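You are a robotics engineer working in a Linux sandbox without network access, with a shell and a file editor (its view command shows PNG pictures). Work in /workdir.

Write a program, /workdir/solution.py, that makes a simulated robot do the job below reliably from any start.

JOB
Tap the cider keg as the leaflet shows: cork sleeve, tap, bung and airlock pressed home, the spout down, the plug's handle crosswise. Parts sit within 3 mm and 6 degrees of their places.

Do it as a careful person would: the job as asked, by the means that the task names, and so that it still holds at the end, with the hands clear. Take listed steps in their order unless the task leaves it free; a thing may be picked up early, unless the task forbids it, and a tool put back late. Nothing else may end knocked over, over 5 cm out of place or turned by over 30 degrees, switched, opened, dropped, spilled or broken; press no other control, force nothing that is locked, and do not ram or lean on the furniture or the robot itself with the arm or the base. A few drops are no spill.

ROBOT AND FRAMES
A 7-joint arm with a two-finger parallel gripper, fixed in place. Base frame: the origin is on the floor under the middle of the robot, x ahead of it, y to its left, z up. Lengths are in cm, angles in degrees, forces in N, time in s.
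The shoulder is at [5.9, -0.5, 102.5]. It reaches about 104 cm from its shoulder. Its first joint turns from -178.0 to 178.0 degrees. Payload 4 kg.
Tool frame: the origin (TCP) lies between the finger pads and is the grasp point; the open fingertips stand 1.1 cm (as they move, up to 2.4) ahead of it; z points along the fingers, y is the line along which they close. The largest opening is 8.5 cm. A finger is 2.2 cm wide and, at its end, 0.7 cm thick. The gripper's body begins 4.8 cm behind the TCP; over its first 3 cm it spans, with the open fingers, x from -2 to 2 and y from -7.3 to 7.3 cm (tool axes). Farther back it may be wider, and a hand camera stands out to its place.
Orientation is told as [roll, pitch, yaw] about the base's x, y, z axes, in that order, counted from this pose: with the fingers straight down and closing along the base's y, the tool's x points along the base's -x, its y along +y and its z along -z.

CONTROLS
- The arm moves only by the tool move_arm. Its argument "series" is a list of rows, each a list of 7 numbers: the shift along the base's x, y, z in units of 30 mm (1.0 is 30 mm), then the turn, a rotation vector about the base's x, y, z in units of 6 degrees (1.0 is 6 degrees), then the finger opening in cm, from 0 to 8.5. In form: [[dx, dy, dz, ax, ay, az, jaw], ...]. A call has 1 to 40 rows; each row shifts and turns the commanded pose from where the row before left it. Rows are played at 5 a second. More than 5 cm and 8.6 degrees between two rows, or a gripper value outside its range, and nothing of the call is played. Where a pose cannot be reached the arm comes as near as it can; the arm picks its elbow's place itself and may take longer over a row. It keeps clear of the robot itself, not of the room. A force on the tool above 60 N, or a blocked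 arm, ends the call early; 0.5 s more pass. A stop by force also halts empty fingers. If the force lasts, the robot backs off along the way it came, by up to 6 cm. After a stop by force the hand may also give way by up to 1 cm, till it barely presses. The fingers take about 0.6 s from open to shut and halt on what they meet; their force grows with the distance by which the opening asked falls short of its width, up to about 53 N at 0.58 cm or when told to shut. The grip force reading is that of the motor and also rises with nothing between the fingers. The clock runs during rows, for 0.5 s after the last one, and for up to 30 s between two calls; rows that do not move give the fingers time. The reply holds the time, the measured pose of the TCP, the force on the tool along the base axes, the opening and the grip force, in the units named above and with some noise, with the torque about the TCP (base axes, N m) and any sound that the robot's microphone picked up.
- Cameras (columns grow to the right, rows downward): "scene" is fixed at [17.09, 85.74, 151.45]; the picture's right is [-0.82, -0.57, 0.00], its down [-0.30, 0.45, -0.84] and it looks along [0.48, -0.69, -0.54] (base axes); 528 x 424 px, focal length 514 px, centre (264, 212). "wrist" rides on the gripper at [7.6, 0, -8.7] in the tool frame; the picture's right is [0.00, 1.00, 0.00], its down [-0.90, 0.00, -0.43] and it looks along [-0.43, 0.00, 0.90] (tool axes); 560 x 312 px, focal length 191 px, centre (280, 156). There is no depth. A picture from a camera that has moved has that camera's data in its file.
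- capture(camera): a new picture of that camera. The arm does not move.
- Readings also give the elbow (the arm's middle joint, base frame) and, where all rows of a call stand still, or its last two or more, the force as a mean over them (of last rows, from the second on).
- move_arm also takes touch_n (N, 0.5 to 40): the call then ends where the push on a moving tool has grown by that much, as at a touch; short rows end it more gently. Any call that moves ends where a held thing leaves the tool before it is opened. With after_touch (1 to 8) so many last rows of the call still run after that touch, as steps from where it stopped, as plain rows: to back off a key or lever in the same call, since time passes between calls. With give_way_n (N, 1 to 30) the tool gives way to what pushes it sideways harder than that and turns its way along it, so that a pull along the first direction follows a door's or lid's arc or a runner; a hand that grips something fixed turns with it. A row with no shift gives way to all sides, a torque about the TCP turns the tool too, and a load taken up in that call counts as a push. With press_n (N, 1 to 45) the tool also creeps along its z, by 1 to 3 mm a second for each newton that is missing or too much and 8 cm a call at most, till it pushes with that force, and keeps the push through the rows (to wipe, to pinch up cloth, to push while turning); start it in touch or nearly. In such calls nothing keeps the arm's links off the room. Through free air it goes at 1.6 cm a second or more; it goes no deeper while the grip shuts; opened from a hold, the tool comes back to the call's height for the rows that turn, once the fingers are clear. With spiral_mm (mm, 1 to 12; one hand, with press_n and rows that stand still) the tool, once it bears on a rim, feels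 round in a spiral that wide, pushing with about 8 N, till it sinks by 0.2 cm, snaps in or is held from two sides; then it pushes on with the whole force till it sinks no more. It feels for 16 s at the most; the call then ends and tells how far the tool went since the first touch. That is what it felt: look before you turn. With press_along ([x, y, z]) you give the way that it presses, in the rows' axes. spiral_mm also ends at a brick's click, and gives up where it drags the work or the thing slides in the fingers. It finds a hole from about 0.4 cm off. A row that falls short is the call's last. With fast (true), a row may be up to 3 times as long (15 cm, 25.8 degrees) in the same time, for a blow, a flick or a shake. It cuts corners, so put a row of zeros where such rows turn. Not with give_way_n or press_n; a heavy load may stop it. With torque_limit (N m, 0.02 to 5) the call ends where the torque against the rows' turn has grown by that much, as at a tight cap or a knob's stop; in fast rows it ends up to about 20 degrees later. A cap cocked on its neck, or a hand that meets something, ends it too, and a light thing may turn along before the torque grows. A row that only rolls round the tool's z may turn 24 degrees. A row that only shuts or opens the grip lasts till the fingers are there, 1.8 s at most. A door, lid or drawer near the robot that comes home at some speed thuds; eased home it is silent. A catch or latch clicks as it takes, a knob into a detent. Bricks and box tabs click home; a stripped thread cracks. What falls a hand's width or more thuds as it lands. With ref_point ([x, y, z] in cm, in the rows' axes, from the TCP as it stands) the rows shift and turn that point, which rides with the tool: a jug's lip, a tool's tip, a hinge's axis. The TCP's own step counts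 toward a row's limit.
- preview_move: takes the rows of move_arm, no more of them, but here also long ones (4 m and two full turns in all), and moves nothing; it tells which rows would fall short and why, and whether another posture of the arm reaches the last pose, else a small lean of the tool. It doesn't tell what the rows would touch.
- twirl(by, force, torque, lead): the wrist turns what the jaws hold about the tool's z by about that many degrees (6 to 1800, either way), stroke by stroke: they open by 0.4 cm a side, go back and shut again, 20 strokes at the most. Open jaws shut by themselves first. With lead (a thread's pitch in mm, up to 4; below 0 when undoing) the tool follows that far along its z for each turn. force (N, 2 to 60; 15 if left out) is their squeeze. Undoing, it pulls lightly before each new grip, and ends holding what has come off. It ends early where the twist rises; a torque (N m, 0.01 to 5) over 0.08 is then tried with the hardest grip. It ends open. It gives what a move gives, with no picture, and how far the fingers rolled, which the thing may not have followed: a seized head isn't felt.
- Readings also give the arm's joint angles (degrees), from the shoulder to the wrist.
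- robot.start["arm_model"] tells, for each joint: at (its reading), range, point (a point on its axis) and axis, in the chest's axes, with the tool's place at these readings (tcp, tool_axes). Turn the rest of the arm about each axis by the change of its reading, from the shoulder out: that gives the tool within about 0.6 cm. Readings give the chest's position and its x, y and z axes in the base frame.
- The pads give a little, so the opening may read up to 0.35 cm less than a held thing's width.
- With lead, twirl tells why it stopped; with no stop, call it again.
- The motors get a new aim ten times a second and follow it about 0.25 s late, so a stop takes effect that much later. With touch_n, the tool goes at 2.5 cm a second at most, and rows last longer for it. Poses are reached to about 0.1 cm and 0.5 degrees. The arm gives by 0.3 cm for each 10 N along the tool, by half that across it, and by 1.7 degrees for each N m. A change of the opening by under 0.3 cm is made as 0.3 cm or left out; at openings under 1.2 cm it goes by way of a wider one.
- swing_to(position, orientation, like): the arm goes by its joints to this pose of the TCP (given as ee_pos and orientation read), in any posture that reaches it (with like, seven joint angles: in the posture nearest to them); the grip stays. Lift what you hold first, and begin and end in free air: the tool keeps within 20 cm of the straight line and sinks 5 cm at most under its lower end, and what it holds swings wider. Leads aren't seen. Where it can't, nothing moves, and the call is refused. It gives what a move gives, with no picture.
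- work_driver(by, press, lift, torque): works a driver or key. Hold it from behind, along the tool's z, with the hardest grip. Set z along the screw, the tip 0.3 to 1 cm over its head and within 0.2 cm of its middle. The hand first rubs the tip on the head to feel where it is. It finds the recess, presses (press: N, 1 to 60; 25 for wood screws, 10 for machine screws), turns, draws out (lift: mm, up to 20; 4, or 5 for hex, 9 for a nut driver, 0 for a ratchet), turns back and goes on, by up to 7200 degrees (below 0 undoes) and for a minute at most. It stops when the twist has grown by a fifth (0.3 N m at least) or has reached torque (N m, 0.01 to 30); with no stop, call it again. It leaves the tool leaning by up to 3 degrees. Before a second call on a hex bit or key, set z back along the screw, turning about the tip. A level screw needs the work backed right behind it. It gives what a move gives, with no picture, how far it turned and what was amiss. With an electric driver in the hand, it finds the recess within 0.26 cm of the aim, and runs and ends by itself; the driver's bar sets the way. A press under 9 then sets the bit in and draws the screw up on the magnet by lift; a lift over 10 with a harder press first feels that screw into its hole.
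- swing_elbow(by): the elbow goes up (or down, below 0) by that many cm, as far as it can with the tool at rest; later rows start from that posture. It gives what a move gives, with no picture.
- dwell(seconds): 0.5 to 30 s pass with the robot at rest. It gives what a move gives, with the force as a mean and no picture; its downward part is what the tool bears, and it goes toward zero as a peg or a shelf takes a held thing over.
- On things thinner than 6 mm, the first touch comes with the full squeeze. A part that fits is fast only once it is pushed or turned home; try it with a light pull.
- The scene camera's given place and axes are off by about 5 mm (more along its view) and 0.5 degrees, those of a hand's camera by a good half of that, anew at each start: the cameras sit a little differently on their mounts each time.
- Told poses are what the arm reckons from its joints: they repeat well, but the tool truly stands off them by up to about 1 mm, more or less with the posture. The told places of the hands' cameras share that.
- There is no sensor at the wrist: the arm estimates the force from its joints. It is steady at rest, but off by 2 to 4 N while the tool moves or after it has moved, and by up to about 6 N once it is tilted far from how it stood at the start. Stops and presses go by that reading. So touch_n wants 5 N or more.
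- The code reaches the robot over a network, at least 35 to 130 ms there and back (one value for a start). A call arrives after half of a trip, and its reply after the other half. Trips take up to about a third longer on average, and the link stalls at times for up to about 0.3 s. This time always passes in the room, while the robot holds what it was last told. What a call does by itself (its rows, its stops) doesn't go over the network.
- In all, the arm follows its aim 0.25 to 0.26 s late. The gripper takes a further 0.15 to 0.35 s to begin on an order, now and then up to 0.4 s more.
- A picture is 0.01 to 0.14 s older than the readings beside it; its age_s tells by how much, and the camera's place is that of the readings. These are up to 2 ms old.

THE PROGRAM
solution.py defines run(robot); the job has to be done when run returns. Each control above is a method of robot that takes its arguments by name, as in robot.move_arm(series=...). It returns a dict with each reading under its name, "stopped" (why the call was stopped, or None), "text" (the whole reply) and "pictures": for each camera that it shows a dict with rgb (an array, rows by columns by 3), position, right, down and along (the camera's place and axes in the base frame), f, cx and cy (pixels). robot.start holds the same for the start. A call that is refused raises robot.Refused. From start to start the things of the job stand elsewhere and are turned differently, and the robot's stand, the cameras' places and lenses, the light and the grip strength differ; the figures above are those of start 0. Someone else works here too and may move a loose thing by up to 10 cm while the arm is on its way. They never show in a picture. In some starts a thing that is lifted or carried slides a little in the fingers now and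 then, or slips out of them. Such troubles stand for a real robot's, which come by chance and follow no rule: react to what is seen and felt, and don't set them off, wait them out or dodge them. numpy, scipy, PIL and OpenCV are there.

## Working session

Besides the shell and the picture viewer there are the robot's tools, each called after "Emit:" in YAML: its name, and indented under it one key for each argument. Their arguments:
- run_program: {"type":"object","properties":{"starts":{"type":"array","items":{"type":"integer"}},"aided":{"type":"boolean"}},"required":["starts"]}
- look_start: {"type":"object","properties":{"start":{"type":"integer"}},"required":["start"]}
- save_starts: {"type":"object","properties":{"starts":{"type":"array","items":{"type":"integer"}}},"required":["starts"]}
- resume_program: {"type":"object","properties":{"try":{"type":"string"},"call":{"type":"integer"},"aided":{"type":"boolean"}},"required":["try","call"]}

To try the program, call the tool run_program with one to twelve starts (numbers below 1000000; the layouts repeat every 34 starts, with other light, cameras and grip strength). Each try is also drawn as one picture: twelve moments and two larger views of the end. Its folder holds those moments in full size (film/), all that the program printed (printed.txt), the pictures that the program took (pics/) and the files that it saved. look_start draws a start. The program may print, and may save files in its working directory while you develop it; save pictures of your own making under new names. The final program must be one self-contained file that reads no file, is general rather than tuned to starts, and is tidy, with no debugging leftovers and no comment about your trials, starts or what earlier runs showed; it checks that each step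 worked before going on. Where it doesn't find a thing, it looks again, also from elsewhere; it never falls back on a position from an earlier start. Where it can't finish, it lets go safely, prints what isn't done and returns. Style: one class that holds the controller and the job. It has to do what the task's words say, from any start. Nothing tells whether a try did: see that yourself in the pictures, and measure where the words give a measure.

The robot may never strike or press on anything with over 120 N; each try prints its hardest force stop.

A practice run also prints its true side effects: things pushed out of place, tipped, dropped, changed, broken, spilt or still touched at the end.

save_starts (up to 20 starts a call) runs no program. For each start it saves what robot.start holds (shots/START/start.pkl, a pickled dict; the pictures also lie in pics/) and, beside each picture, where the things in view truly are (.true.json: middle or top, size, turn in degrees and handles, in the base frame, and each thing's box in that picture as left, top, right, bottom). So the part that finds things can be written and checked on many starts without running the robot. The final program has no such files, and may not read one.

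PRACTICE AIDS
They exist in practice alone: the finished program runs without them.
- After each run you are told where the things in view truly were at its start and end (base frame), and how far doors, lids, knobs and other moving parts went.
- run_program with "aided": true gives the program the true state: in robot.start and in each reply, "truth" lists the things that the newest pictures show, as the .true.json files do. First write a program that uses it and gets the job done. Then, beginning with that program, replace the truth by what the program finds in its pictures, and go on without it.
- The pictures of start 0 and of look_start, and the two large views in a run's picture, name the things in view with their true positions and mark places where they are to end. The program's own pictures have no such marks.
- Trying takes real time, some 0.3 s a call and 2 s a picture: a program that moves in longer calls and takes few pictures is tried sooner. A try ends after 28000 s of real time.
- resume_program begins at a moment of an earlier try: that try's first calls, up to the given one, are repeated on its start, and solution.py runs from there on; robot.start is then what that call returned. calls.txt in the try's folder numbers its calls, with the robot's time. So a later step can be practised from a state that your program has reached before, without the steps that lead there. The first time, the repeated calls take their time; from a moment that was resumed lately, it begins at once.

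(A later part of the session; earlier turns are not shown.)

```bash
cd /workdir; python3 -c "
import json,pickle
for i in range(34):
    s=pickle.load(open(f'shots/{i}/start.pkl','rb'))
    T={}
    for c in ['scene','wrist']:
        for t in json.load(open(f'shots/{i}/pics/000_{c}.true.json'))['things']: T[t['name']]=t
    print(i,s['ee_pos'],s['orientation'],s['chest position'],s['joint angles'], s['pictures']['wrist']['f'], s['pictures']['wrist']['rgb'].shape)
    for k in sorted(T): t=T[k]; print('    ',k,t['centre'],t['size'],t['yaw'],t['tilt'],t['foot_top_z'], [x for x in t if x not in ('name','centre','size','yaw','tilt','foot_top_z','box')])
"
```

```text
0 [35.16, -13.39, 115.65] [0.1, 0.0, -0.1] [0.0, 0.01, 102.48] [-12.3, 0.7, 13.0, 85.6, -0.3, 93.8, -154.8] 190.6 (312, 560, 3)
     cork sleeve [51.5, 25.6, 76.4] [3.2, 3.2, 3.8] -90.0 90 [74.8, 78.0] []
     tap plug [67.9, 18.7, 76.5] [4.0, 1.9, 5.1] 30.0 0 [74.0, 79.1] []
     white airlock [66.3, 11.9, 75.6] [3.4, 3.4, 7.4] -178.0 88 [73.4, 77.9] []
     wooden bung [58.7, 37.9, 75.7] [4.0, 4.0, 3.4] -142.0 0 [74.0, 77.4] []
     wooden tap [52.3, 15.6, 78.1] [2.6, 3.8, 11.2] -90.0 90 [76.2, 80.0] []
1 [36.87, 7.31, 119.86] [0.0, 0.0, -0.1] [-0.0, 0.0, 102.49] [119.7, -21.9, 73.9, 78.8, 22.0, 106.4, 139.5] 190.6 (312, 560, 3)
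     cork sleeve [35.3, 45.4, 76.4] [3.2, 3.2, 3.8] -96.0 90 [74.8, 78.0] []
     tap plug [41.5, 23.9, 75.0] [4.0, 1.9, 5.1] 2.0 95 [73.7, 76.4] []
     white airlock [33.9, 54.1, 75.6] [3.4, 3.4, 7.4] 172.0 88 [73.1, 78.2] []
     wooden bung [51.3, 44.9, 75.7] [4.0, 4.0, 3.4] 152.0 0 [74.0, 77.4] []
     wooden tap [35.1, 35.4, 78.1] [2.6, 3.8, 11.2] -96.0 90 [76.2, 80.0] []
2 [27.86, 25.3, 119.44] [0.0, 0.0, -0.1] [-0.01, 0.01, 102.48] [49.0, 3.5, 0.0, 75.7, 0.0, 100.9, 131.0] 190.6 (312, 560, 3)
     cork sleeve [33.4, 55.7, 76.4] [3.2, 3.2, 3.8] -86.0 90 [74.8, 78.0] []
     tap plug [57.7, 40.9, 76.5] [4.0, 1.9, 5.1] 80.0 0 [74.0, 79.1] []
     white airlock [38.6, 38.2, 75.6] [3.4, 3.4, 7.4] 3.0 88 [73.5, 77.7] []
     wooden bung [52.6, 52.7, 75.7] [4.0, 4.0, 3.4] 2.0 0 [74.0, 77.4] []
     wooden tap [34.9, 45.8, 78.1] [2.6, 3.8, 11.2] -86.0 90 [76.2, 80.0] []
3 [39.83, 22.97, 113.53] [0.0, 0.0, 0.0] [-0.01, -0.0, 102.5] [24.9, 13.6, -12.4, 74.8, 2.9, 91.9, 143.1] 190.6 (312, 560, 3)
     cork sleeve [40.2, 37.5, 76.4] [3.2, 3.2, 3.8] -87.0 90 [74.8, 78.0] []
     fittings board [42.8, 31.6, 75.7] [20.0, 16.0, 3.4] -87.0 0 [74.0, 77.4] []
     tap plug [37.6, 47.4, 76.5] [4.0, 1.9, 5.1] 129.0 0 [74.0, 79.1] []
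     white airlock [54.5, 24.0, 75.6] [3.4, 3.4, 7.4] -20.0 88 [73.6, 77.6] []
     wooden bung [46.3, 49.6, 75.7] [4.0, 4.0, 3.4] 109.0 0 [74.0, 77.4] []
     wooden tap [41.5, 27.5, 78.1] [2.6, 3.8, 11.2] -87.0 90 [76.2, 80.0] []
4 [8.11, 36.76, 111.45] [0.1, 0.0, 0.0] [-0.02, -0.0, 102.49] [86.1, 7.4, -0.5, 85.9, 0.0, 86.6, 93.4] 190.6 (312, 560, 3)
     cork sleeve [52.9, 51.7, 76.4] [3.2, 3.2, 3.8] -67.0 90 [74.8, 78.0] []
     tap plug [40.4, 29.1, 76.5] [4.0, 1.9, 5.1] 51.0 0 [74.0, 79.1] []
     white airlock [46.6, 47.3, 75.6] [3.4, 3.4, 7.4] -104.0 88 [73.1, 78.2] []
     wooden bung [46.6, 42.6, 75.7] [4.0, 4.0, 3.4] -126.0 0 [74.0, 77.4] []
     wooden tap [57.4, 42.7, 78.1] [2.6, 3.8, 11.2] -67.0 90 [76.2, 80.0] []
5 [36.32, 9.73, 118.5] [0.2, 0.1, 0.1] [0.01, 0.0, 102.47] [121.6, -20.4, 75.4, 81.5, 20.0, 103.0, 137.7] 190.6 (312, 560, 3)
     cork sleeve [35.0, 61.2, 76.4] [3.2, 3.2, 3.8] -97.0 90 [74.8, 78.0] []
     tap plug [49.4, 47.4, 76.5] [4.0, 1.9, 5.1] 7.0 0 [74.0, 79.1] []
     white airlock [44.8, 72.5, 75.6] [3.4, 3.4, 7.4] 166.0 88 [73.5, 77.7] []
     wooden bung [25.8, 63.8, 75.8] [4.0, 4.0, 3.4] 67.0 90 [73.2, 78.5] []
     wooden tap [34.6, 51.2, 78.1] [2.6, 3.8, 11.2] -97.0 90 [76.2, 80.0] []
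6 [44.78, 10.76, 111.5] [-0.2, -0.3, 0.1] [-0.01, 0.0, 102.48] [-28.7, 24.2, -69.3, 78.8, 23.0, 91.9, 142.2] 190.6 (312, 560, 3)
     cork sleeve [37.4, 41.4, 76.4] [3.2, 3.2, 3.8] -39.0 90 [74.8, 78.0] []
     tap plug [28.5, 33.3, 76.5] [4.0, 1.9, 5.1] -107.0 0 [74.0, 79.1] []
     white airlock [57.9, 38.1, 75.6] [3.4, 3.4, 7.4] 170.0 88 [73.4, 77.8] []
     wooden bung [39.2, 53.9, 75.7] [4.0, 4.0, 3.4] -141.0 0 [74.0, 77.4] []
     wooden tap [45.7, 35.7, 78.1] [2.6, 3.8, 11.2] -39.0 90 [76.2, 80.0] []
7 [37.57, -2.46, 118.89] [0.0, 0.0, 0.0] [0.01, -0.0, 102.47] [106.9, -28.9, 68.0, 80.9, 28.2, 108.4, 148.1] 190.6 (312, 560, 3)
     cork sleeve [35.8, 46.9, 76.4] [3.2, 3.2, 3.8] -96.0 90 [74.8, 78.0] []
     tap plug [44.0, 26.5, 75.5] [4.0, 1.9, 5.1] 88.0 64 [72.6, 78.5] []
     white airlock [28.7, 48.4, 75.8] [3.4, 3.4, 7.4] -165.0 92 [74.0, 77.6] []
     wooden bung [50.0, 35.6, 75.7] [4.0, 4.0, 3.4] 14.0 0 [74.0, 77.4] []
     wooden tap [35.6, 36.9, 78.1] [2.6, 3.8, 11.2] -96.0 90 [76.2, 80.0] []
8 [22.18, 30.4, 117.33] [0.1, 0.0, 0.0] [-0.02, -0.01, 102.46] [66.7, 4.2, 5.6, 78.8, -0.4, 96.9, 118.7] 190.6 (312, 560, 3)
     cork sleeve [36.5, 38.2, 76.4] [3.2, 3.2, 3.8] -88.0 90 [74.8, 78.0] []
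     tap plug [26.8, 36.4, 76.5] [4.0, 1.9, 5.1] 94.0 0 [74.0, 79.1] []
     white airlock [53.1, 32.1, 75.6] [3.4, 3.4, 7.4] 30.0 88 [73.7, 77.5] []
     wooden bung [35.6, 43.9, 75.7] [4.0, 4.0, 3.4] 140.0 0 [74.0, 77.4] []
     wooden tap [37.6, 28.2, 78.1] [2.6, 3.8, 11.2] -88.0 90 [76.2, 80.0] []
9 [22.26, 30.35, 114.52] [0.0, -0.1, -0.2] [0.01, 0.01, 102.47] [59.9, 4.1, -1.9, 84.0, 0.2, 91.8, 118.0] 190.6 (312, 560, 3)
     cork sleeve [47.7, 38.7, 76.4] [3.2, 3.2, 3.8] -93.0 90 [74.8, 78.0] []
     tap plug [68.5, 26.3, 76.5] [4.0, 1.9, 5.1] 158.0 0 [74.0, 79.1] []
     white airlock [36.5, 28.9, 75.6] [3.4, 3.4, 7.4] 176.0 88 [73.5, 77.8] []
     wooden bung [39.7, 41.9, 75.7] [4.0, 4.0, 3.4] -156.0 0 [74.0, 77.4] []
     wooden tap [48.0, 28.6, 78.1] [2.6, 3.8, 11.2] -93.0 90 [76.2, 80.0] []
10 [35.3, -13.17, 120.42] [-0.1, 0.1, 0.0] [0.01, 0.01, 102.46] [-5.0, 1.5, 20.3, 76.0, -0.4, 102.6, -154.8] 190.6 (312, 560, 3)
     cork sleeve [40.8, 18.2, 76.4] [3.2, 3.2, 3.8] -45.0 90 [74.8, 78.0] []
     tap plug [36.5, 29.8, 76.5] [4.0, 1.9, 5.1] 88.0 0 [74.0, 79.1] []
     white airlock [58.8, 18.4, 75.6] [3.4, 3.4, 7.4] -158.0 88 [73.5, 77.7] []
     wooden bung [64.4, 15.1, 75.7] [4.0, 4.0, 3.4] 57.0 0 [74.0, 77.4] []
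     wooden tap [48.4, 11.7, 78.1] [2.6, 3.8, 11.2] -45.0 90 [76.2, 80.0] []
11 [34.27, 15.52, 120.15] [0.0, 0.0, 0.0] [0.01, 0.0, 102.48] [28.5, 2.1, 0.0, 75.9, 0.0, 102.0, 151.5] 190.6 (312, 560, 3)
     cork sleeve [38.6, 42.1, 76.4] [3.2, 3.2, 3.8] -82.0 90 [74.8, 78.0] []
     tap plug [26.9, 49.8, 76.5] [4.0, 1.9, 5.1] -18.0 0 [74.0, 79.1] []
     white airlock [52.5, 31.8, 75.6] [3.4, 3.4, 7.4] -177.0 88 [73.5, 77.7] []
     wooden bung [43.4, 52.4, 75.7] [4.0, 4.0, 3.4] 130.0 0 [74.0, 77.4] []
     wooden tap [40.8, 32.3, 78.1] [2.6, 3.8, 11.2] -82.0 90 [76.2, 80.0] []
12 [34.88, 14.15, 116.03] [-0.1, -0.1, 0.0] [0.0, 0.01, 102.46] [15.0, 1.4, -11.3, 84.2, 0.4, 94.4, 153.7] 190.6 (312, 560, 3)
     cork sleeve [36.7, 54.0, 76.4] [3.2, 3.2, 3.8] -90.0 90 [74.8, 78.0] []
     tap plug [28.1, 55.3, 76.5] [4.0, 1.9, 5.1] 47.0 0 [74.0, 79.1] []
     white airlock [38.0, 61.9, 75.6] [3.4, 3.4, 7.4] 174.0 88 [73.5, 77.7] []
     wooden bung [50.3, 47.1, 75.7] [4.0, 4.0, 3.4] 70.0 0 [74.0, 77.4] []
     wooden tap [37.5, 44.0, 78.1] [2.6, 3.8, 11.2] -90.0 90 [76.2, 80.0] []
13 [38.37, 25.35, 111.42] [0.0, 0.0, -0.1] [0.02, 0.01, 102.49] [32.4, 13.6, -7.4, 78.4, 1.7, 88.1, 140.3] 190.6 (312, 560, 3)
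     cork sleeve [37.5, 46.0, 76.4] [3.2, 3.2, 3.8] -96.0 90 [74.8, 78.0] []
     fittings board [39.1, 39.8, 75.7] [20.0, 16.0, 3.4] -96.0 0 [74.0, 77.4] []
     tap plug [56.6, 32.2, 76.5] [4.0, 1.9, 5.1] -155.0 0 [74.0, 79.1] []
     white airlock [39.1, 51.5, 75.6] [3.4, 3.4, 7.4] -17.0 88 [73.4, 77.8] []
     wooden bung [28.6, 31.3, 75.7] [4.0, 4.0, 3.4] 45.0 0 [74.0, 77.4] []
     wooden tap [37.2, 36.0, 78.1] [2.6, 3.8, 11.2] -96.0 90 [76.2, 80.0] []
14 [21.02, 31.19, 117.34] [0.0, 0.0, 0.0] [-0.02, 0.02, 102.48] [64.6, 4.6, 0.6, 78.3, 0.0, 97.1, 116.0] 190.6 (312, 560, 3)
     cork sleeve [39.5, 33.0, 76.4] [3.2, 3.2, 3.8] -50.0 90 [74.8, 78.0] []
     tap plug [48.6, 13.5, 76.5] [4.0, 1.9, 5.1] 16.0 0 [74.0, 79.1] []
     white airlock [35.4, 40.5, 75.6] [3.4, 3.4, 7.4] -179.0 88 [73.7, 77.6] []
     wooden bung [58.3, 24.3, 75.7] [4.0, 4.0, 3.4] 71.0 0 [74.0, 77.4] []
     wooden tap [46.5, 25.8, 78.1] [2.6, 3.8, 11.2] -50.0 90 [76.2, 80.0] []
15 [30.97, -21.36, 122.78] [0.0, 0.0, 0.0] [0.01, -0.01, 102.48] [-24.1, 3.5, 18.6, 69.5, -1.2, 107.2, -137.7] 190.6 (312, 560, 3)
     cork sleeve [49.4, 4.3, 76.4] [3.2, 3.2, 3.8] -92.0 90 [74.8, 78.0] []
     tap plug [75.3, 5.0, 76.5] [4.0, 1.9, 5.1] 93.0 0 [74.0, 79.1] []
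     white airlock [66.3, -15.8, 75.6] [3.4, 3.4, 7.4] -137.0 88 [73.1, 78.1] []
     wooden bung [69.1, -4.4, 75.7] [4.0, 4.0, 3.4] -140.0 0 [74.0, 77.4] []
     wooden tap [49.8, -5.8, 78.1] [2.6, 3.8, 11.2] -92.0 90 [76.2, 80.0] []
16 [25.43, 27.78, 116.01] [0.1, 0.0, -0.1] [-0.01, 0.01, 102.48] [54.1, 3.5, -0.7, 82.0, 0.0, 94.5, 125.1] 190.6 (312, 560, 3)
     cork sleeve [43.3, 58.0, 76.4] [3.2, 3.2, 3.8] -85.0 90 [74.8, 78.0] []
     tap plug [46.0, 69.2, 76.5] [4.0, 1.9, 5.1] 58.0 0 [74.0, 79.1] []
     white airlock [63.6, 51.5, 75.6] [3.4, 3.4, 7.4] 94.0 88 [73.2, 78.0] []
     wooden bung [32.5, 55.7, 75.7] [4.0, 4.0, 3.4] 141.0 0 [74.0, 77.4] []
     wooden tap [45.0, 48.1, 78.1] [2.6, 3.8, 11.2] -85.0 90 [76.2, 80.0] []
17 [37.56, -3.01, 119.17] [-0.1, -0.2, -0.1] [-0.0, 0.01, 102.49] [105.0, -27.6, 68.9, 80.5, 27.3, 108.0, 150.5] 190.6 (312, 560, 3)
     cork sleeve [38.5, 42.5, 76.4] [3.2, 3.2, 3.8] -94.0 90 [74.8, 78.0] []
     tap plug [42.3, 56.9, 76.5] [4.0, 1.9, 5.1] 91.0 0 [74.0, 79.1] []
     white airlock [51.9, 50.1, 75.6] [3.4, 3.4, 7.4] -44.0 88 [73.4, 77.8] []
     wooden bung [55.4, 38.9, 75.7] [4.0, 4.0, 3.4] 165.0 0 [74.0, 77.4] []
     wooden tap [38.5, 32.5, 78.1] [2.6, 3.8, 11.2] -94.0 90 [76.2, 80.0] []
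18 [43.53, 14.78, 111.43] [0.0, -0.1, 0.0] [-0.01, -0.01, 102.45] [-13.6, 18.1, -49.8, 78.8, 13.8, 89.3, 145.1] 190.6 (312, 560, 3)
     cork sleeve [54.9, 19.7, 76.4] [3.2, 3.2, 3.8] -89.0 90 [74.8, 78.0] []
     fittings board [57.3, 13.8, 75.7] [20.0, 16.0, 3.4] -89.0 0 [74.0, 77.4] []
     tap plug [52.2, -7.6, 76.5] [4.0, 1.9, 5.1] -80.0 0 [74.0, 79.1] []
     white airlock [67.5, 5.0, 75.6] [3.4, 3.4, 7.4] 164.0 88 [73.5, 77.7] []
     wooden bung [68.9, 26.4, 75.7] [4.0, 4.0, 3.4] 80.0 0 [74.0, 77.4] []
     wooden tap [55.8, 9.7, 78.1] [2.6, 3.8, 11.2] -89.0 90 [76.2, 80.0] []
19 [6.62, 37.0, 116.92] [0.1, 0.1, -0.1] [0.02, 0.02, 102.48] [91.8, 7.7, 3.7, 75.5, -0.7, 96.7, 91.7] 190.6 (312, 560, 3)
     cork sleeve [45.2, 47.2, 76.4] [3.2, 3.2, 3.8] -81.0 90 [74.8, 78.0] []
     tap plug [28.5, 40.6, 76.5] [4.0, 1.9, 5.1] -71.0 0 [74.0, 79.1] []
     white airlock [58.7, 39.5, 75.6] [3.4, 3.4, 7.4] -174.0 88 [73.5, 77.7] []
     wooden bung [62.6, 48.1, 75.7] [4.0, 4.0, 3.4] -35.0 0 [74.0, 77.4] []
     wooden tap [47.5, 37.4, 78.1] [2.6, 3.8, 11.2] -81.0 90 [76.2, 80.0] []
20 [40.97, 20.81, 111.41] [0.0, 0.1, -0.2] [0.02, 0.0, 102.47] [13.6, 14.2, -22.8, 78.7, 5.4, 88.2, 143.9] 190.6 (312, 560, 3)
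     cork sleeve [36.1, 53.7, 76.4] [3.2, 3.2, 3.8] -101.0 90 [74.8, 78.0] []
     fittings board [37.3, 47.4, 75.7] [20.0, 16.0, 3.4] -101.0 0 [74.0, 77.4] []
     tap plug [52.2, 41.1, 76.5] [4.0, 1.9, 5.1] -121.0 0 [74.0, 79.1] []
     white airlock [25.5, 53.5, 75.6] [3.4, 3.4, 7.4] -159.0 88 [73.5, 77.7] []
     wooden bung [41.3, 63.5, 75.7] [4.0, 4.0, 3.4] 136.0 0 [74.0, 77.4] []
     wooden tap [35.1, 43.7, 78.1] [2.6, 3.8, 11.2] -101.0 90 [76.2, 80.0] []
21 [37.29, 4.96, 118.21] [0.0, 0.0, 0.0] [0.01, -0.01, 102.48] [114.6, -23.2, 72.5, 82.4, 22.8, 103.8, 142.2] 190.6 (312, 560, 3)
     cork sleeve [36.7, 49.0, 76.4] [3.2, 3.2, 3.8] -90.0 90 [74.8, 78.0] []
     tap plug [51.8, 33.9, 76.5] [4.0, 1.9, 5.1] 127.0 0 [74.0, 79.1] []
     white airlock [34.6, 58.5, 75.6] [3.4, 3.4, 7.4] -142.0 88 [73.4, 77.9] []
     wooden bung [35.9, 29.6, 75.7] [4.0, 4.0, 3.4] 4.0 0 [74.0, 77.4] []
     wooden tap [37.5, 39.0, 78.1] [2.6, 3.8, 11.2] -90.0 90 [76.2, 80.0] []
22 [5.98, 37.13, 114.27] [0.1, 0.0, 0.0] [-0.04, 0.0, 102.47] [89.5, 7.8, -0.4, 80.3, 0.0, 91.9, 90.1] 190.6 (312, 560, 3)
     cork sleeve [34.0, 35.4, 76.4] [3.2, 3.2, 3.8] -87.0 90 [74.8, 78.0] []
     tap plug [31.9, 44.9, 76.5] [4.0, 1.9, 5.1] 126.0 0 [74.0, 79.1] []
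     white airlock [46.2, 39.5, 75.6] [3.4, 3.4, 7.4] -80.0 88 [73.8, 77.5] []
     wooden bung [51.8, 32.3, 75.7] [4.0, 4.0, 3.4] -21.0 0 [74.0, 77.4] []
     wooden tap [35.4, 25.4, 78.1] [2.6, 3.8, 11.2] -87.0 90 [76.2, 80.0] []
23 [46.64, 0.41, 111.44] [0.0, -0.1, 0.0] [-0.01, 0.0, 102.5] [-46.2, 35.4, -88.5, 77.9, 35.9, 98.9, 144.5] 190.6 (312, 560, 3)
     cork sleeve [34.2, 34.8, 76.4] [3.2, 3.2, 3.8] -82.0 90 [74.8, 78.0] []
     tap plug [59.0, 24.9, 76.5] [4.0, 1.9, 5.1] -26.0 0 [74.0, 79.1] []
     white airlock [55.7, 34.5, 75.6] [3.4, 3.4, 7.4] -12.0 88 [73.8, 77.5] []
     wooden bung [28.9, 15.0, 75.8] [4.0, 4.0, 3.4] -26.0 90 [73.2, 78.5] []
     wooden tap [36.3, 25.0, 78.1] [2.6, 3.8, 11.2] -82.0 90 [76.2, 80.0] []
24 [42.64, -17.22, 111.42] [0.0, 0.0, -0.1] [-0.01, -0.01, 102.48] [-1.8, 13.0, 31.0, 80.6, -6.6, 88.2, -147.7] 190.6 (312, 560, 3)
     cork sleeve [51.7, 24.0, 76.4] [3.2, 3.2, 3.8] -90.0 90 [74.8, 78.0] []
     tap plug [47.4, -5.1, 76.5] [4.0, 1.9, 5.1] 25.0 0 [74.0, 79.1] []
     white airlock [51.2, 31.9, 75.6] [3.4, 3.4, 7.4] 154.0 88 [73.5, 77.7] []
     wooden bung [41.5, 24.8, 75.7] [4.0, 4.0, 3.4] 123.0 0 [74.0, 77.4] []
     wooden tap [52.5, 14.0, 78.1] [2.6, 3.8, 11.2] -90.0 90 [76.2, 80.0] []
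25 [36.87, 7.81, 120.38] [0.3, -0.1, 0.0] [0.0, -0.01, 102.49] [120.4, -21.3, 74.8, 77.7, 21.3, 106.7, 139.8] 190.6 (312, 560, 3)
     cork sleeve [28.4, 60.8, 76.4] [3.2, 3.2, 3.8] -45.0 90 [74.8, 78.0] []
     tap plug [38.3, 33.5, 76.5] [4.0, 1.9, 5.1] -151.0 0 [74.0, 79.1] []
     white airlock [21.0, 52.1, 75.6] [3.4, 3.4, 7.4] 161.0 88 [73.4, 77.8] []
     wooden bung [25.1, 41.7, 75.7] [4.0, 4.0, 3.4] 84.0 0 [74.0, 77.4] []
     wooden tap [36.1, 54.3, 78.1] [2.6, 3.8, 11.2] -45.0 90 [76.2, 80.0] []
26 [37.65, -0.4, 116.61] [0.0, -0.1, 0.0] [-0.01, 0.0, 102.49] [-114.1, -25.3, -72.9, 82.7, -24.9, 103.8, -143.5] 190.6 (312, 560, 3)
     cork sleeve [40.0, 48.4, 76.4] [3.2, 3.2, 3.8] -96.0 90 [74.8, 78.0] []
     tap plug [56.1, 37.0, 76.5] [4.0, 1.9, 5.1] -101.0 0 [74.0, 79.1] []
     white airlock [54.6, 47.9, 75.6] [3.4, 3.4, 7.4] 164.0 88 [73.4, 77.8] []
     wooden bung [34.3, 31.4, 75.7] [4.0, 4.0, 3.4] 47.0 0 [74.0, 77.4] []
     wooden tap [39.7, 38.4, 78.1] [2.6, 3.8, 11.2] -96.0 90 [76.2, 80.0] []
27 [29.72, 22.99, 118.64] [0.0, 0.0, -0.1] [0.02, 0.01, 102.49] [44.1, 2.8, 0.2, 77.9, 0.0, 99.3, 136.1] 190.6 (312, 560, 3)
     cork sleeve [38.6, 19.7, 76.4] [3.2, 3.2, 3.8] -44.0 90 [74.8, 78.0] []
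     tap plug [72.3, 24.8, 76.5] [4.0, 1.9, 5.1] -24.0 0 [74.0, 79.1] []
     white airlock [50.8, 2.0, 75.6] [3.4, 3.4, 7.4] -26.0 88 [73.1, 78.2] []
     wooden bung [54.3, 6.2, 75.7] [4.0, 4.0, 3.4] -29.0 0 [74.0, 77.4] []
     wooden tap [46.3, 13.3, 78.1] [2.6, 3.8, 11.2] -44.0 90 [76.2, 80.0] []
28 [33.31, 17.54, 116.22] [-0.1, 0.1, 0.0] [-0.01, 0.01, 102.48] [20.9, 2.0, -12.2, 83.2, 0.4, 94.9, 147.0] 190.6 (312, 560, 3)
     cork sleeve [70.3, 5.4, 76.4] [3.2, 3.2, 3.8] -139.0 90 [74.8, 78.0] []
     tap plug [81.4, 8.2, 76.5] [4.0, 1.9, 5.1] -80.0 0 [74.0, 79.1] []
     white airlock [64.3, 14.3, 75.6] [3.4, 3.4, 7.4] 111.0 88 [73.4, 77.8] []
     wooden bung [58.1, -10.0, 75.8] [4.0, 4.0, 3.4] -2.0 70 [72.7, 78.8] []
     wooden tap [63.2, -1.7, 78.1] [2.6, 3.8, 11.2] -139.0 90 [76.2, 80.0] []
29 [35.87, 11.37, 119.73] [0.0, 0.0, 0.0] [0.01, 0.01, 102.49] [124.5, -18.0, 77.9, 78.8, 18.2, 104.4, 137.5] 190.6 (312, 560, 3)
     cork sleeve [48.5, 24.6, 76.4] [3.2, 3.2, 3.8] -39.0 90 [74.8, 78.0] []
     tap plug [52.2, 2.7, 76.5] [4.0, 1.9, 5.1] 155.0 0 [74.0, 79.1] []
     white airlock [69.1, 17.9, 75.6] [3.4, 3.4, 7.4] -8.0 88 [73.1, 78.2] []
     wooden bung [42.1, 27.1, 75.7] [4.0, 4.0, 3.4] 157.0 0 [74.0, 77.4] []
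     wooden tap [56.7, 18.9, 78.1] [2.6, 3.8, 11.2] -39.0 90 [76.2, 80.0] []
30 [42.06, 18.57, 111.42] [0.0, 0.0, -0.1] [0.02, 0.01, 102.48] [-1.8, 16.4, -40.1, 78.6, 10.5, 88.7, 142.5] 190.6 (312, 560, 3)
     cork sleeve [35.3, 47.9, 76.4] [3.2, 3.2, 3.8] -97.0 90 [74.8, 78.0] []
     fittings board [36.8, 41.7, 75.7] [20.0, 16.0, 3.4] -97.0 0 [74.0, 77.4] []
     tap plug [30.6, 57.6, 76.5] [4.0, 1.9, 5.1] 66.0 0 [74.0, 79.1] []
     white airlock [52.4, 49.2, 75.6] [3.4, 3.4, 7.4] 60.0 88 [73.4, 77.8] []
     wooden bung [54.0, 36.5, 75.7] [4.0, 4.0, 3.4] 13.0 0 [74.0, 77.4] []
     wooden tap [34.8, 37.9, 78.1] [2.6, 3.8, 11.2] -97.0 90 [76.2, 80.0] []
31 [25.1, 28.1, 118.27] [0.1, 0.0, 0.0] [0.01, -0.02, 102.49] [54.4, 3.9, -1.2, 77.4, 0.0, 98.6, 124.4] 190.6 (312, 560, 3)
     cork sleeve [36.7, 49.0, 76.4] [3.2, 3.2, 3.8] -90.0 90 [74.8, 78.0] []
     tap plug [56.9, 52.4, 76.5] [4.0, 1.9, 5.1] 79.0 0 [74.0, 79.1] []
     white airlock [53.7, 41.9, 75.6] [3.4, 3.4, 7.4] -59.0 88 [73.6, 77.6] []
     wooden bung [27.1, 44.8, 75.7] [4.0, 4.0, 3.4] -105.0 0 [74.0, 77.4] []
     wooden tap [37.5, 39.0, 78.1] [2.6, 3.8, 11.2] -90.0 90 [76.2, 80.0] []
32 [19.99, 31.87, 117.12] [0.0, 0.0, 0.0] [-0.01, 0.02, 102.46] [66.3, 4.9, 0.2, 78.4, 0.0, 96.7, 113.9] 190.6 (312, 560, 3)
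     cork sleeve [42.4, 41.1, 76.4] [3.2, 3.2, 3.8] -88.0 90 [74.8, 78.0] []
     tap plug [41.1, 35.2, 77.3] [4.0, 1.9, 5.1] 160.0 0 [74.8, 79.9] []
     white airlock [48.3, 53.6, 75.6] [3.4, 3.4, 7.4] -163.0 88 [73.4, 77.9] []
     wooden bung [57.6, 43.4, 75.7] [4.0, 4.0, 3.4] 161.0 0 [74.0, 77.4] []
     wooden tap [43.5, 31.1, 78.1] [2.6, 3.8, 11.2] -88.0 90 [76.2, 80.0] []
33 [19.55, 32.13, 115.05] [0.0, 0.0, 0.0] [-0.0, -0.01, 102.48] [66.4, 4.8, -0.6, 82.3, 0.0, 92.9, 113.0] 190.6 (312, 560, 3)
     cork sleeve [40.4, 48.3, 76.4] [3.2, 3.2, 3.8] -90.0 90 [74.8, 78.0] []
     tap plug [35.1, 57.5, 76.5] [4.0, 1.9, 5.1] -61.0 0 [74.0, 79.1] []
     white airlock [44.6, 58.7, 75.6] [3.4, 3.4, 7.4] 135.0 88 [73.8, 77.5] []
     wooden bung [27.1, 44.4, 75.7] [4.0, 4.0, 3.4] 105.0 0 [74.0, 77.4] []
     wooden tap [41.2, 38.3, 78.1] [2.6, 3.8, 11.2] -90.0 90 [76.2, 80.0] []
```

View /workdir/runs/002_start1/pics/000_scene.png

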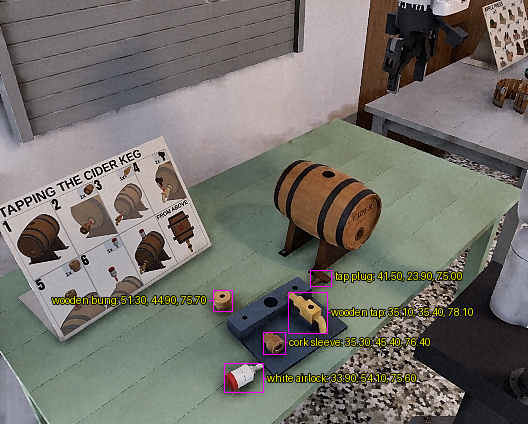

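```bash
cd /workdir; cat > util.py <<'EOF'
import numpy as np, json, pickle
from PIL import Image
def ray(c,u,v):
    d=np.array(c['along'])+np.array(c['right'])*(u-c['cx'])/c['f']+np.array(c['down'])*(v-c['cy'])/c['f']
    return np.array(c['position'],float),d/np.linalg.norm(d)
def onz(c,u,v,z):
    p,d=ray(c,u,v); return p+d*(z-p[2])/d[2]
def proj(c,P):
    q=np.asarray(P,float)-np.array(c['position']); z=q@np.array(c['along'])
    return np.stack([c['cx']+c['f']*(q@np.array(c['right']))/z, c['cy']+c['f']*(q@np.array(c['down']))/z],-1)
def tri(obs):
    A=np.zeros((3,3));b=np.zeros(3)
    for c,u,v in obs:
        p,d=ray(c,u,v);M=np.eye(3)-np.outer(d,d);A+=M;b+=M@p
    return np.linalg.solve(A,b)
def load(path):
    c=json.load(open(path.replace('.png','.json'))); c['rgb']=np.array(Image.open(path).convert('RGB')); return c
EOF
python3 -c "
from util import *
s=load('shots/0/pics/000_scene.png'); w=load('shots/0/pics/000_wrist.png')
print(onz(s,55,406,74),onz(s,190,272,74))
print(tri([(s,295,180),(w,329,266)]))
print(tri([(s,333,238),(w,318,198)]))
Image.fromarray(s['rgb']).crop((180,140,380,420)).resize((800,1120),Image.LANCZOS).save('pics/a.png')
"
```

```text
[79.95193483 58.99155525 74.        ] [84.92695106 17.65053516 74.        ]
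[68.93547014 -2.00327537 95.3407467 ]
[59.09700255 -3.05660856 82.76292253]
```

View /workdir/pics/a.png

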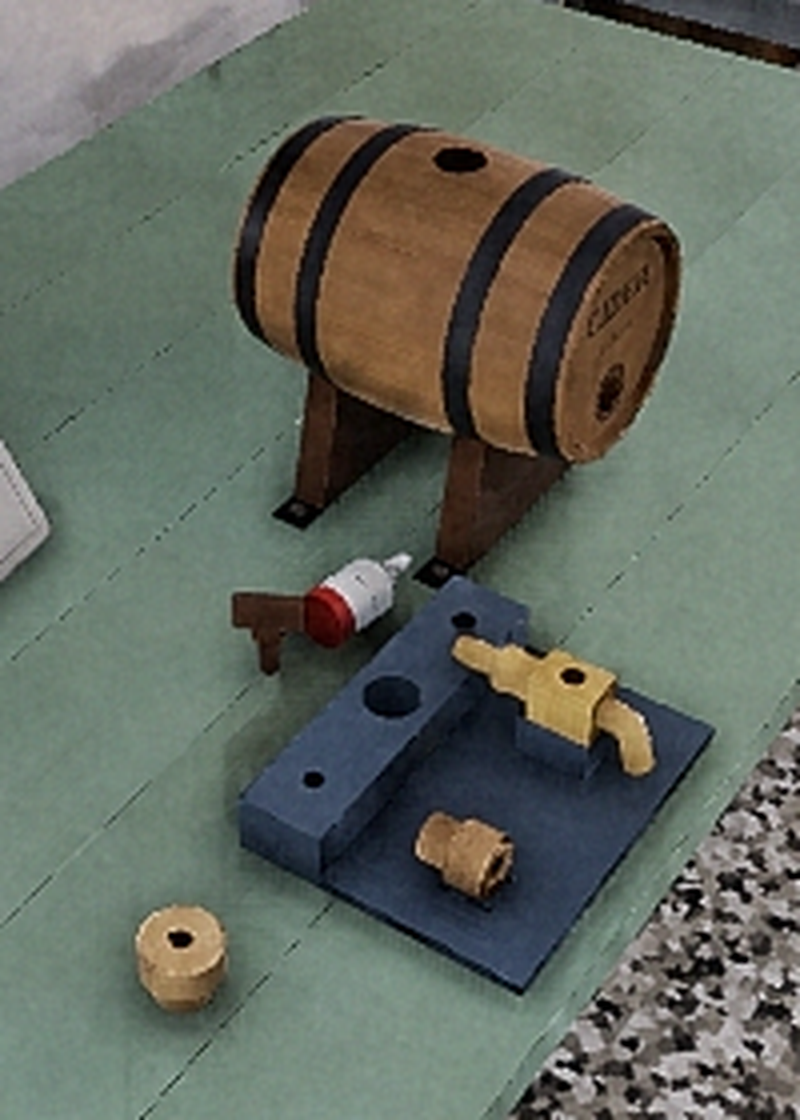

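```bash
cd /workdir; cat > base.py <<'EOF'
import numpy as np, json, pickle
from scipy.spatial.transform import Rotation as Rot
R0=np.diag([-1.,1.,-1.])
CAM=np.array([7.6,0,-8.7])
def unit(v): v=np.asarray(v,float); return v/np.linalg.norm(v)
def rpy(r,p,y): return Rot.from_euler('xyz',[r,p,y],degrees=True).as_matrix()@R0
def to_rpy(R): return Rot.from_matrix(R@R0.T).as_euler('xyz',degrees=True)
def frame(z,y):
    z=unit(z); y=unit(np.asarray(y,float)-z*np.dot(y,z)); return np.stack([np.cross(y,z),y,z],1)
class Arm:
    def __init__(s,robot):
        s.r=robot; s.take(robot.start); s.p=s.mp.copy(); s.R=s.mR.copy(); s.jaw=8.5; s.n=0
    def take(s,o):
        s.o=o; s.mp=np.array(o['ee_pos'],float); s.mR=rpy(*o['orientation']); return o
    def rows(s,p,R,jaw,step=4.0,turn=8.0):
        d=np.asarray(p,float)-s.p; w=Rot.from_matrix(R@s.R.T).as_rotvec(degrees=True)
        n=max(1,int(np.ceil(max(np.linalg.norm(d)/step,np.linalg.norm(w)/turn))))
        return [[*map(float,d/n/3),*map(float,w/n/6),float(jaw)]]*n
    def go(s,p=None,R=None,jaw=None,step=4.0,turn=8.0,hold=0,**kw):
        p=s.p if p is None else np.asarray(p,float); R=s.R if R is None else R; jaw=s.jaw if jaw is None else jaw
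        rows=s.rows(p,R,jaw,step,turn)+[[0,0,0,0,0,0,float(jaw)]]*hold
        for i in range(0,len(rows),40):
            o=s.take(s.r.move_arm(series=rows[i:i+40],**kw))
            if o['stopped']: break
        s.jaw=jaw
        if o['stopped'] or kw.get('press_n'): s.p=s.mp.copy(); s.R=s.mR.copy()
        else: s.p=p.copy(); s.R=R.copy()
        return o
    def log(s,tag=''):
        o=s.o; print(tag,'t',o['time_s'],'pos',o['ee_pos'],'cmd',np.round(s.p,2),'ori',o['orientation'],'F',o['wrist_force'],'T',o['wrist_torque'],'w',o['grip_width'],o['finger_force'],'q',o['joint angles'],'stop',o['stopped'])
    def look(s,cam,target,y):
        a=unit(np.asarray(target,float)-cam); C=frame(a,y)
        R=C@Rot.from_euler('y',25.4,degrees=True).as_matrix()
        s.go(np.asarray(cam,float)-R@CAM,R,hold=1)
        s.log('look')
        return s.r.capture(camera='wrist')
EOF
cat base.py > solution.py; cat >> solution.py <<'EOF'
def run(robot):
    a=Arm(robot)
    o=a.go([45,10,115]); print(o['text']); print(o.keys(), list(o.get('pictures',{}).keys()))
    o=a.look([55,25,112],[55,25,74],[0,1,0]); print(o['text'])
    a.look([62,36,105],[88,39,86],[0,1,0])
    a.look([68,46,97],[87,48,86],[0,1,0])
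    a.look([70,28,97],[89,30,86],[0,1,0])
    a.go([58,25,100],rpy(0,0,0))
    a.look([45,25,92],[52,25,76],[0,1,0])
    a.look([45,15,94],[52,15,78],[0,1,0])
    a.look([60,16,94],[67,16,76],[0,1,0])
    a.look([52,38,92],[59,38,76],[0,1,0])
    a.go([50,15,110],rpy(0,0,0))
    a.look([61,-2,113],[69,-2,95],[0,1,0])
    a.go([45,-2,110],rpy(0,0,0))
    a.look([42,-2,100],[59,-2,86],[0,1,0])
    a.look([42,-2,92],[59,-2,85],[0,1,0])
    robot.capture(camera='scene')
EOF
```

```text
(no output)
```

Emit:
run_program:
  starts: [0]
  aided: true

```text
start 0: the program ran to its end; ended at 33 s after 27 calls; force stops 0; side effects: none; picture: runs/004_start0/film.png
truly, at the start (base frame, cm): tap plug middle [67.9, 18.7, 76.5], turned 30.0 degrees; cork sleeve middle [51.5, 25.6, 76.4], turned -90.0 degrees; wooden tap middle [52.3, 15.6, 78.1], turned -90.0 degrees; wooden bung middle [58.7, 37.9, 75.7], turned -142.0 degrees; white airlock middle [66.3, 11.9, 75.6], turned -178.0 degrees
truly, at the end (base frame, cm): tap plug middle [67.9, 18.7, 76.5], turned 30.0 degrees; cork sleeve middle [51.5, 25.6, 76.4], turned -90.0 degrees; wooden tap middle [52.3, 15.6, 78.1], turned -90.0 degrees; wooden bung middle [58.7, 37.9, 75.7], turned -142.0 degrees; white airlock middle [66.3, 11.9, 75.6], turned -178.0 degrees; fittings board middle [53.8, 19.6, 75.7], turned -90.0 degrees

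chest position: [0.0, 0.01, 102.48]
chest axes: [[1.0, 0.0, 0.0], [0.0, 1.0, 0.0], [0.0, 0.0, 1.0]]
dict_keys(['stopped', 'text', 'time_s', 'ee_pos', 'orientation', 'wrist_force', 'wrist_torque', 'grip_width', 'finger_force', 'joint angles', 'elbow', "joints allow a turn about the tool's z of", 'chest position', 'chest axes', 'truth', 'pictures']) []
look t 6.1 pos [53.05, 19.1, 106.12] cmd [ 58.13  25.   100.88] ori [0.2, 15.4, 0.2] F [0.9, 0.3, 0.8] T [-0.05, -0.02, 0.09] w 8.5 0.1 q [41.8, 48.8, 67.5, 49.4, -44.3, 117.6, -175.5] stop None
taken
look t 8.3 pos [67.65, 31.19, 106.29] cmd [ 72.79  37.03 101.  ] ori [4.2, -38.7, 1.9] F [2.0, -2.6, 0.4] T [0.05, 0.13, 0.03] w 8.5 0.1 q [71.7, 48.5, 81.6, 78.1, -57.5, 54.0, -169.6] stop None
look t 10.1 pos [73.49, 40.32, 99.94] cmd [79.15 47.01 94.16] ori [3.8, -44.1, 2.3] F [0.7, -2.8, 1.5] T [-0.08, 0.06, 0.12] w 8.5 0.1 q [68.7, 74.5, 102.8, 65.8, -86.7, 64.0, -175.4] stop None
look t 12.1 pos [75.47, 22.27, 99.96] cmd [81.15 29.01 94.16] ori [3.9, -44.1, 2.2] F [2.0, -0.2, 1.0] T [-0.41, 0.24, -0.22] w 8.5 0.0 q [60.5, 68.5, 98.7, 84.8, -95.9, 64.3, -144.4] stop None
look t 16.0 pos [46.65, 18.39, 88.86] cmd [52.33 25.   83.07] ori [0.2, -8.0, 0.5] F [0.5, -0.6, 0.6] T [-0.14, 0.02, 0.0] w 8.5 0.1 q [75.2, 65.9, 101.2, 109.7, -68.6, 85.5, -142.1] stop None
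look t 17.4 pos [46.61, 8.34, 90.86] cmd [52.33 15.   85.07] ori [0.3, -8.0, 0.4] F [0.8, -2.1, -0.5] T [0.08, 0.1, -0.15] w 8.5 0.1 q [64.9, 60.0, 102.8, 114.2, -64.2, 83.7, -126.9] stop None
look t 19.0 pos [57.6, 9.13, 90.73] cmd [66.95 16.   84.77] ori [-0.3, 0.0, -3.8] F [-37.8, -3.7, 10.9] T [-0.72, 0.48, -2.03] w 8.54 1.4 q [48.3, 65.8, 93.3, 83.6, -65.9, 95.5, -146.6] stop None
look t 21.1 pos [53.68, 31.38, 88.91] cmd [59.33 38.   83.07] ori [0.2, -7.8, 0.4] F [1.4, -2.2, 0.2] T [0.07, 0.21, -0.05] w 8.5 0.1 q [72.9, 70.1, 95.3, 83.1, -72.6, 89.7, -167.4] stop None
look t 26.8 pos [62.8, -8.64, 109.83] cmd [ 68.38  -2.   104.11] ori [0.4, -8.3, 0.4] F [2.4, -0.5, 2.3] T [-0.25, 0.43, -0.08] w 8.5 0.0 q [21.5, 47.2, 86.3, 57.1, -56.8, 103.2, -140.2] stop None
look t 31.5 pos [47.05, -8.65, 101.21] cmd [52.58 -2.   95.35] ori [0.0, -34.8, 0.3] F [0.9, -2.5, 2.2] T [-0.02, 0.23, 0.04] w 8.5 0.0 q [60.1, 30.1, 113.1, 127.6, -67.6, 60.0, -94.5] stop None
look t 33.2 pos [47.87, -8.73, 97.2] cmd [53.47 -2.   90.66] ori [-0.3, -49.1, 0.5] F [2.6, -1.9, -0.2] T [-0.17, 0.14, -0.03] w 8.5 0.1 q [43.8, 36.2, 103.4, 144.9, -98.6, 69.5, -59.9] stop None
```

```bash
cd /workdir; head -50 runs/004_start0/printed.txt; cat runs/004_start0/calls.txt; ls runs/004_start0/*
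```

```text
time_s: 3.7
ee_pos: [44.99, 9.92, 115.09]
orientation: [0.1, 0.0, -0.1]
wrist_force: [2.1, -1.1, 2.4]
wrist_torque: [0.14, 0.24, 0.11]
grip_width: 8.5
finger_force: 0.0
joint angles: [60.3, 18.9, 68.5, 74.9, -17.7, 97.5, -175.3]
elbow: [13.91, 11.78, 142.1]
joints allow a turn about the tool's z of: [30.0, -360.0]
chest position: [0.0, 0.01, 102.48]
chest axes: [[1.0, 0.0, 0.0], [0.0, 1.0, 0.0], [0.0, 0.0, 1.0]]
dict_keys(['stopped', 'text', 'time_s', 'ee_pos', 'orientation', 'wrist_force', 'wrist_torque', 'grip_width', 'finger_force', 'joint angles', 'elbow', "joints allow a turn about the tool's z of", 'chest position', 'chest axes', 'truth', 'pictures']) []
look t 6.1 pos [53.05, 19.1, 106.12] cmd [ 58.13  25.   100.88] ori [0.2, 15.4, 0.2] F [0.9, 0.3, 0.8] T [-0.05, -0.02, 0.09] w 8.5 0.1 q [41.8, 48.8, 67.5, 49.4, -44.3, 117.6, -175.5] stop None
taken
look t 8.3 pos [67.65, 31.19, 106.29] cmd [ 72.79  37.03 101.  ] ori [4.2, -38.7, 1.9] F [2.0, -2.6, 0.4] T [0.05, 0.13, 0.03] w 8.5 0.1 q [71.7, 48.5, 81.6, 78.1, -57.5, 54.0, -169.6] stop None
look t 10.1 pos [73.49, 40.32, 99.94] cmd [79.15 47.01 94.16] ori [3.8, -44.1, 2.3] F [0.7, -2.8, 1.5] T [-0.08, 0.06, 0.12] w 8.5 0.1 q [68.7, 74.5, 102.8, 65.8, -86.7, 64.0, -175.4] stop None
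look t 12.1 pos [75.47, 22.27, 99.96] cmd [81.15 29.01 94.16] ori [3.9, -44.1, 2.2] F [2.0, -0.2, 1.0] T [-0.41, 0.24, -0.22] w 8.5 0.0 q [60.5, 68.5, 98.7, 84.8, -95.9, 64.3, -144.4] stop None
look t 16.0 pos [46.65, 18.39, 88.86] cmd [52.33 25.   83.07] ori [0.2, -8.0, 0.5] F [0.5, -0.6, 0.6] T [-0.14, 0.02, 0.0] w 8.5 0.1 q [75.2, 65.9, 101.2, 109.7, -68.6, 85.5, -142.1] stop None
look t 17.4 pos [46.61, 8.34, 90.86] cmd [52.33 15.   85.07] ori [0.3, -8.0, 0.4] F [0.8, -2.1, -0.5] T [0.08, 0.1, -0.15] w 8.5 0.1 q [64.9, 60.0, 102.8, 114.2, -64.2, 83.7, -126.9] stop None
look t 19.0 pos [57.6, 9.13, 90.73] cmd [66.95 16.   84.77] ori [-0.3, 0.0, -3.8] F [-37.8, -3.7, 10.9] T [-0.72, 0.48, -2.03] w 8.54 1.4 q [48.3, 65.8, 93.3, 83.6, -65.9, 95.5, -146.6] stop None
look t 21.1 pos [53.68, 31.38, 88.91] cmd [59.33 38.   83.07] ori [0.2, -7.8, 0.4] F [1.4, -2.2, 0.2] T [0.07, 0.21, -0.05] w 8.5 0.1 q [72.9, 70.1, 95.3, 83.1, -72.6, 89.7, -167.4] stop None
look t 26.8 pos [62.8, -8.64, 109.83] cmd [ 68.38  -2.   104.11] ori [0.4, -8.3, 0.4] F [2.4, -0.5, 2.3] T [-0.25, 0.43, -0.08] w 8.5 0.0 q [21.5, 47.2, 86.3, 57.1, -56.8, 103.2, -140.2] stop None
look t 31.5 pos [47.05, -8.65, 101.21] cmd [52.58 -2.   95.35] ori [0.0, -34.8, 0.3] F [0.9, -2.5, 2.2] T [-0.02, 0.23, 0.04] w 8.5 0.0 q [60.1, 30.1, 113.1, 127.6, -67.6, 60.0, -94.5] stop None
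look t 33.2 pos [47.87, -8.73, 97.2] cmd [53.47 -2.   90.66] ori [-0.3, -49.1, 0.5] F [2.6, -1.9, -0.2] T [-0.17, 0.14, -0.03] w 8.5 0.1 q [43.8, 36.2, 103.4, 144.9, -98.6, 69.5, -59.9] stop None
1 3.7 s move_arm
2 6.1 s move_arm
3 6.2 s capture
4 8.3 s move_arm
5 8.4 s capture
6 10.1 s move_arm
7 10.2 s capture
8 12.1 s move_arm
9 12.2 s capture
10 14.3 s move_arm
11 16.0 s move_arm
12 16.1 s capture
13 17.4 s move_arm
14 17.4 s capture
15 19.0 s move_arm
16 19.0 s capture
17 21.1 s move_arm
18 21.2 s capture
19 24.5 s move_arm
20 26.8 s move_arm
21 26.8 s capture
22 29.7 s move_arm
23 31.5 s move_arm
24 31.5 s capture
25 33.2 s move_arm
26 33.3 s capture
27 33.3 s capture
runs/004_start0/calls.txt
runs/004_start0/film.png
runs/004_start0/printed.txt
runs/004_start0/solution.py

runs/004_start0/film:
00_0s.png
01_6s.png
02_6s.png
03_12s.png
04_17s.png
05_17s.png
06_24s.png
07_24s.png
08_30s.png
09_33s.png
10_33s.png
11_33s.png

runs/004_start0/pics:
000_scene.json
000_scene.png
000_wrist.json
000_wrist.png
004_wrist.json
004_wrist.png
006_wrist.json
006_wrist.png
008_wrist.json
008_wrist.png
011_wrist.json
011_wrist.png
014_wrist.json
014_wrist.png
017_wrist.json
017_wrist.png
019_wrist.json
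019_wrist.png
021_wrist.json
021_wrist.png
025_wrist.json
025_wrist.png
029_wrist.json
029_wrist.png
031_wrist.json
031_wrist.png
032_scene.json
032_scene.png
```

View /workdir/runs/004_start0/film.png

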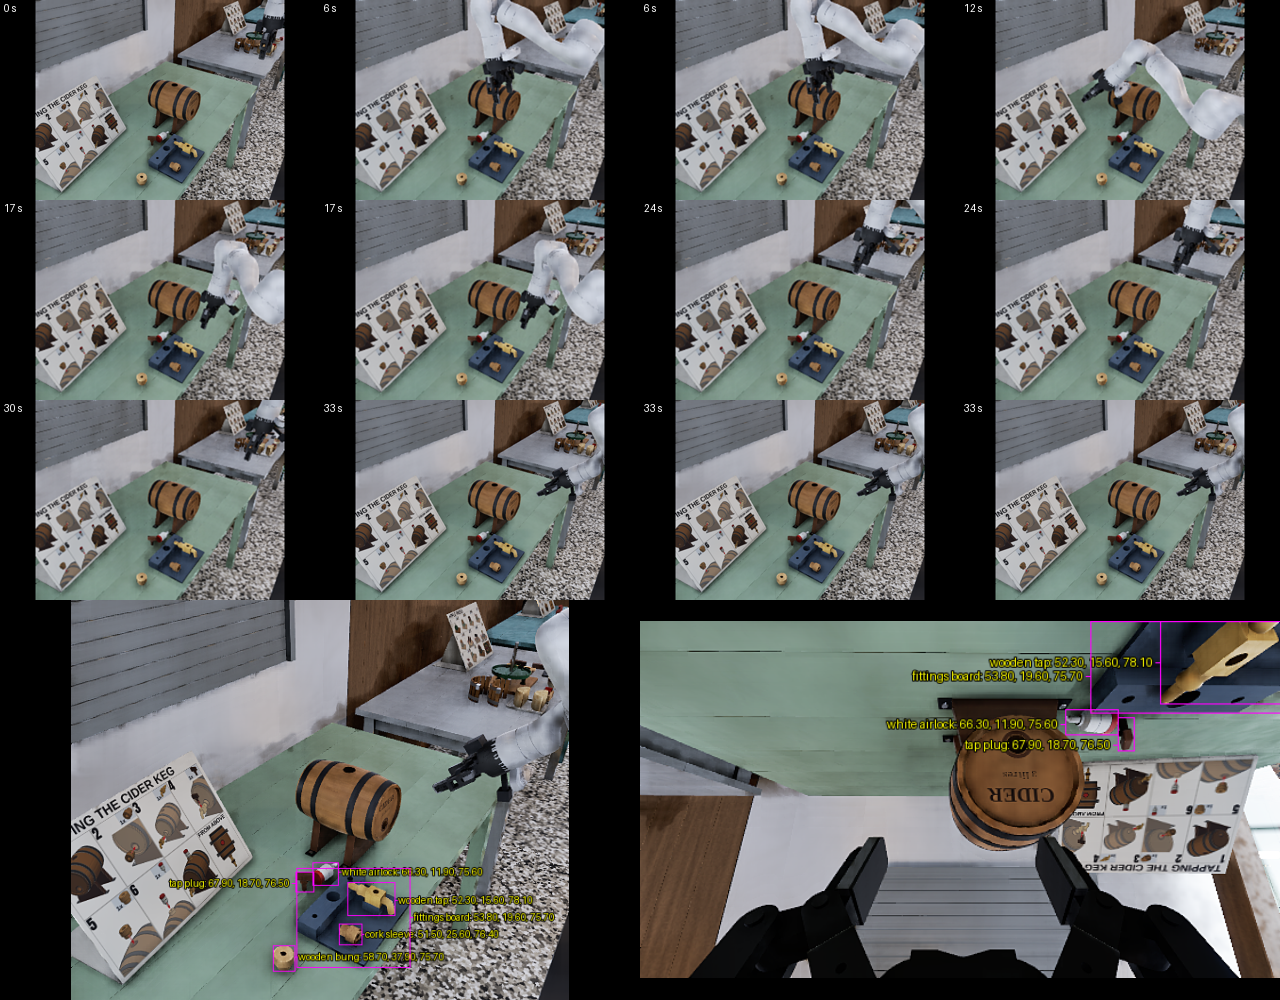

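```bash
cd /workdir; python3 -c "
from PIL import Image
for n in ['008','011','006']:
    Image.open(f'runs/004_start0/pics/{n}_wrist.png').rotate(180).resize((1680,936),Image.LANCZOS).save(f'pics/l{n}.png')
"
```

```text
(no output)
```

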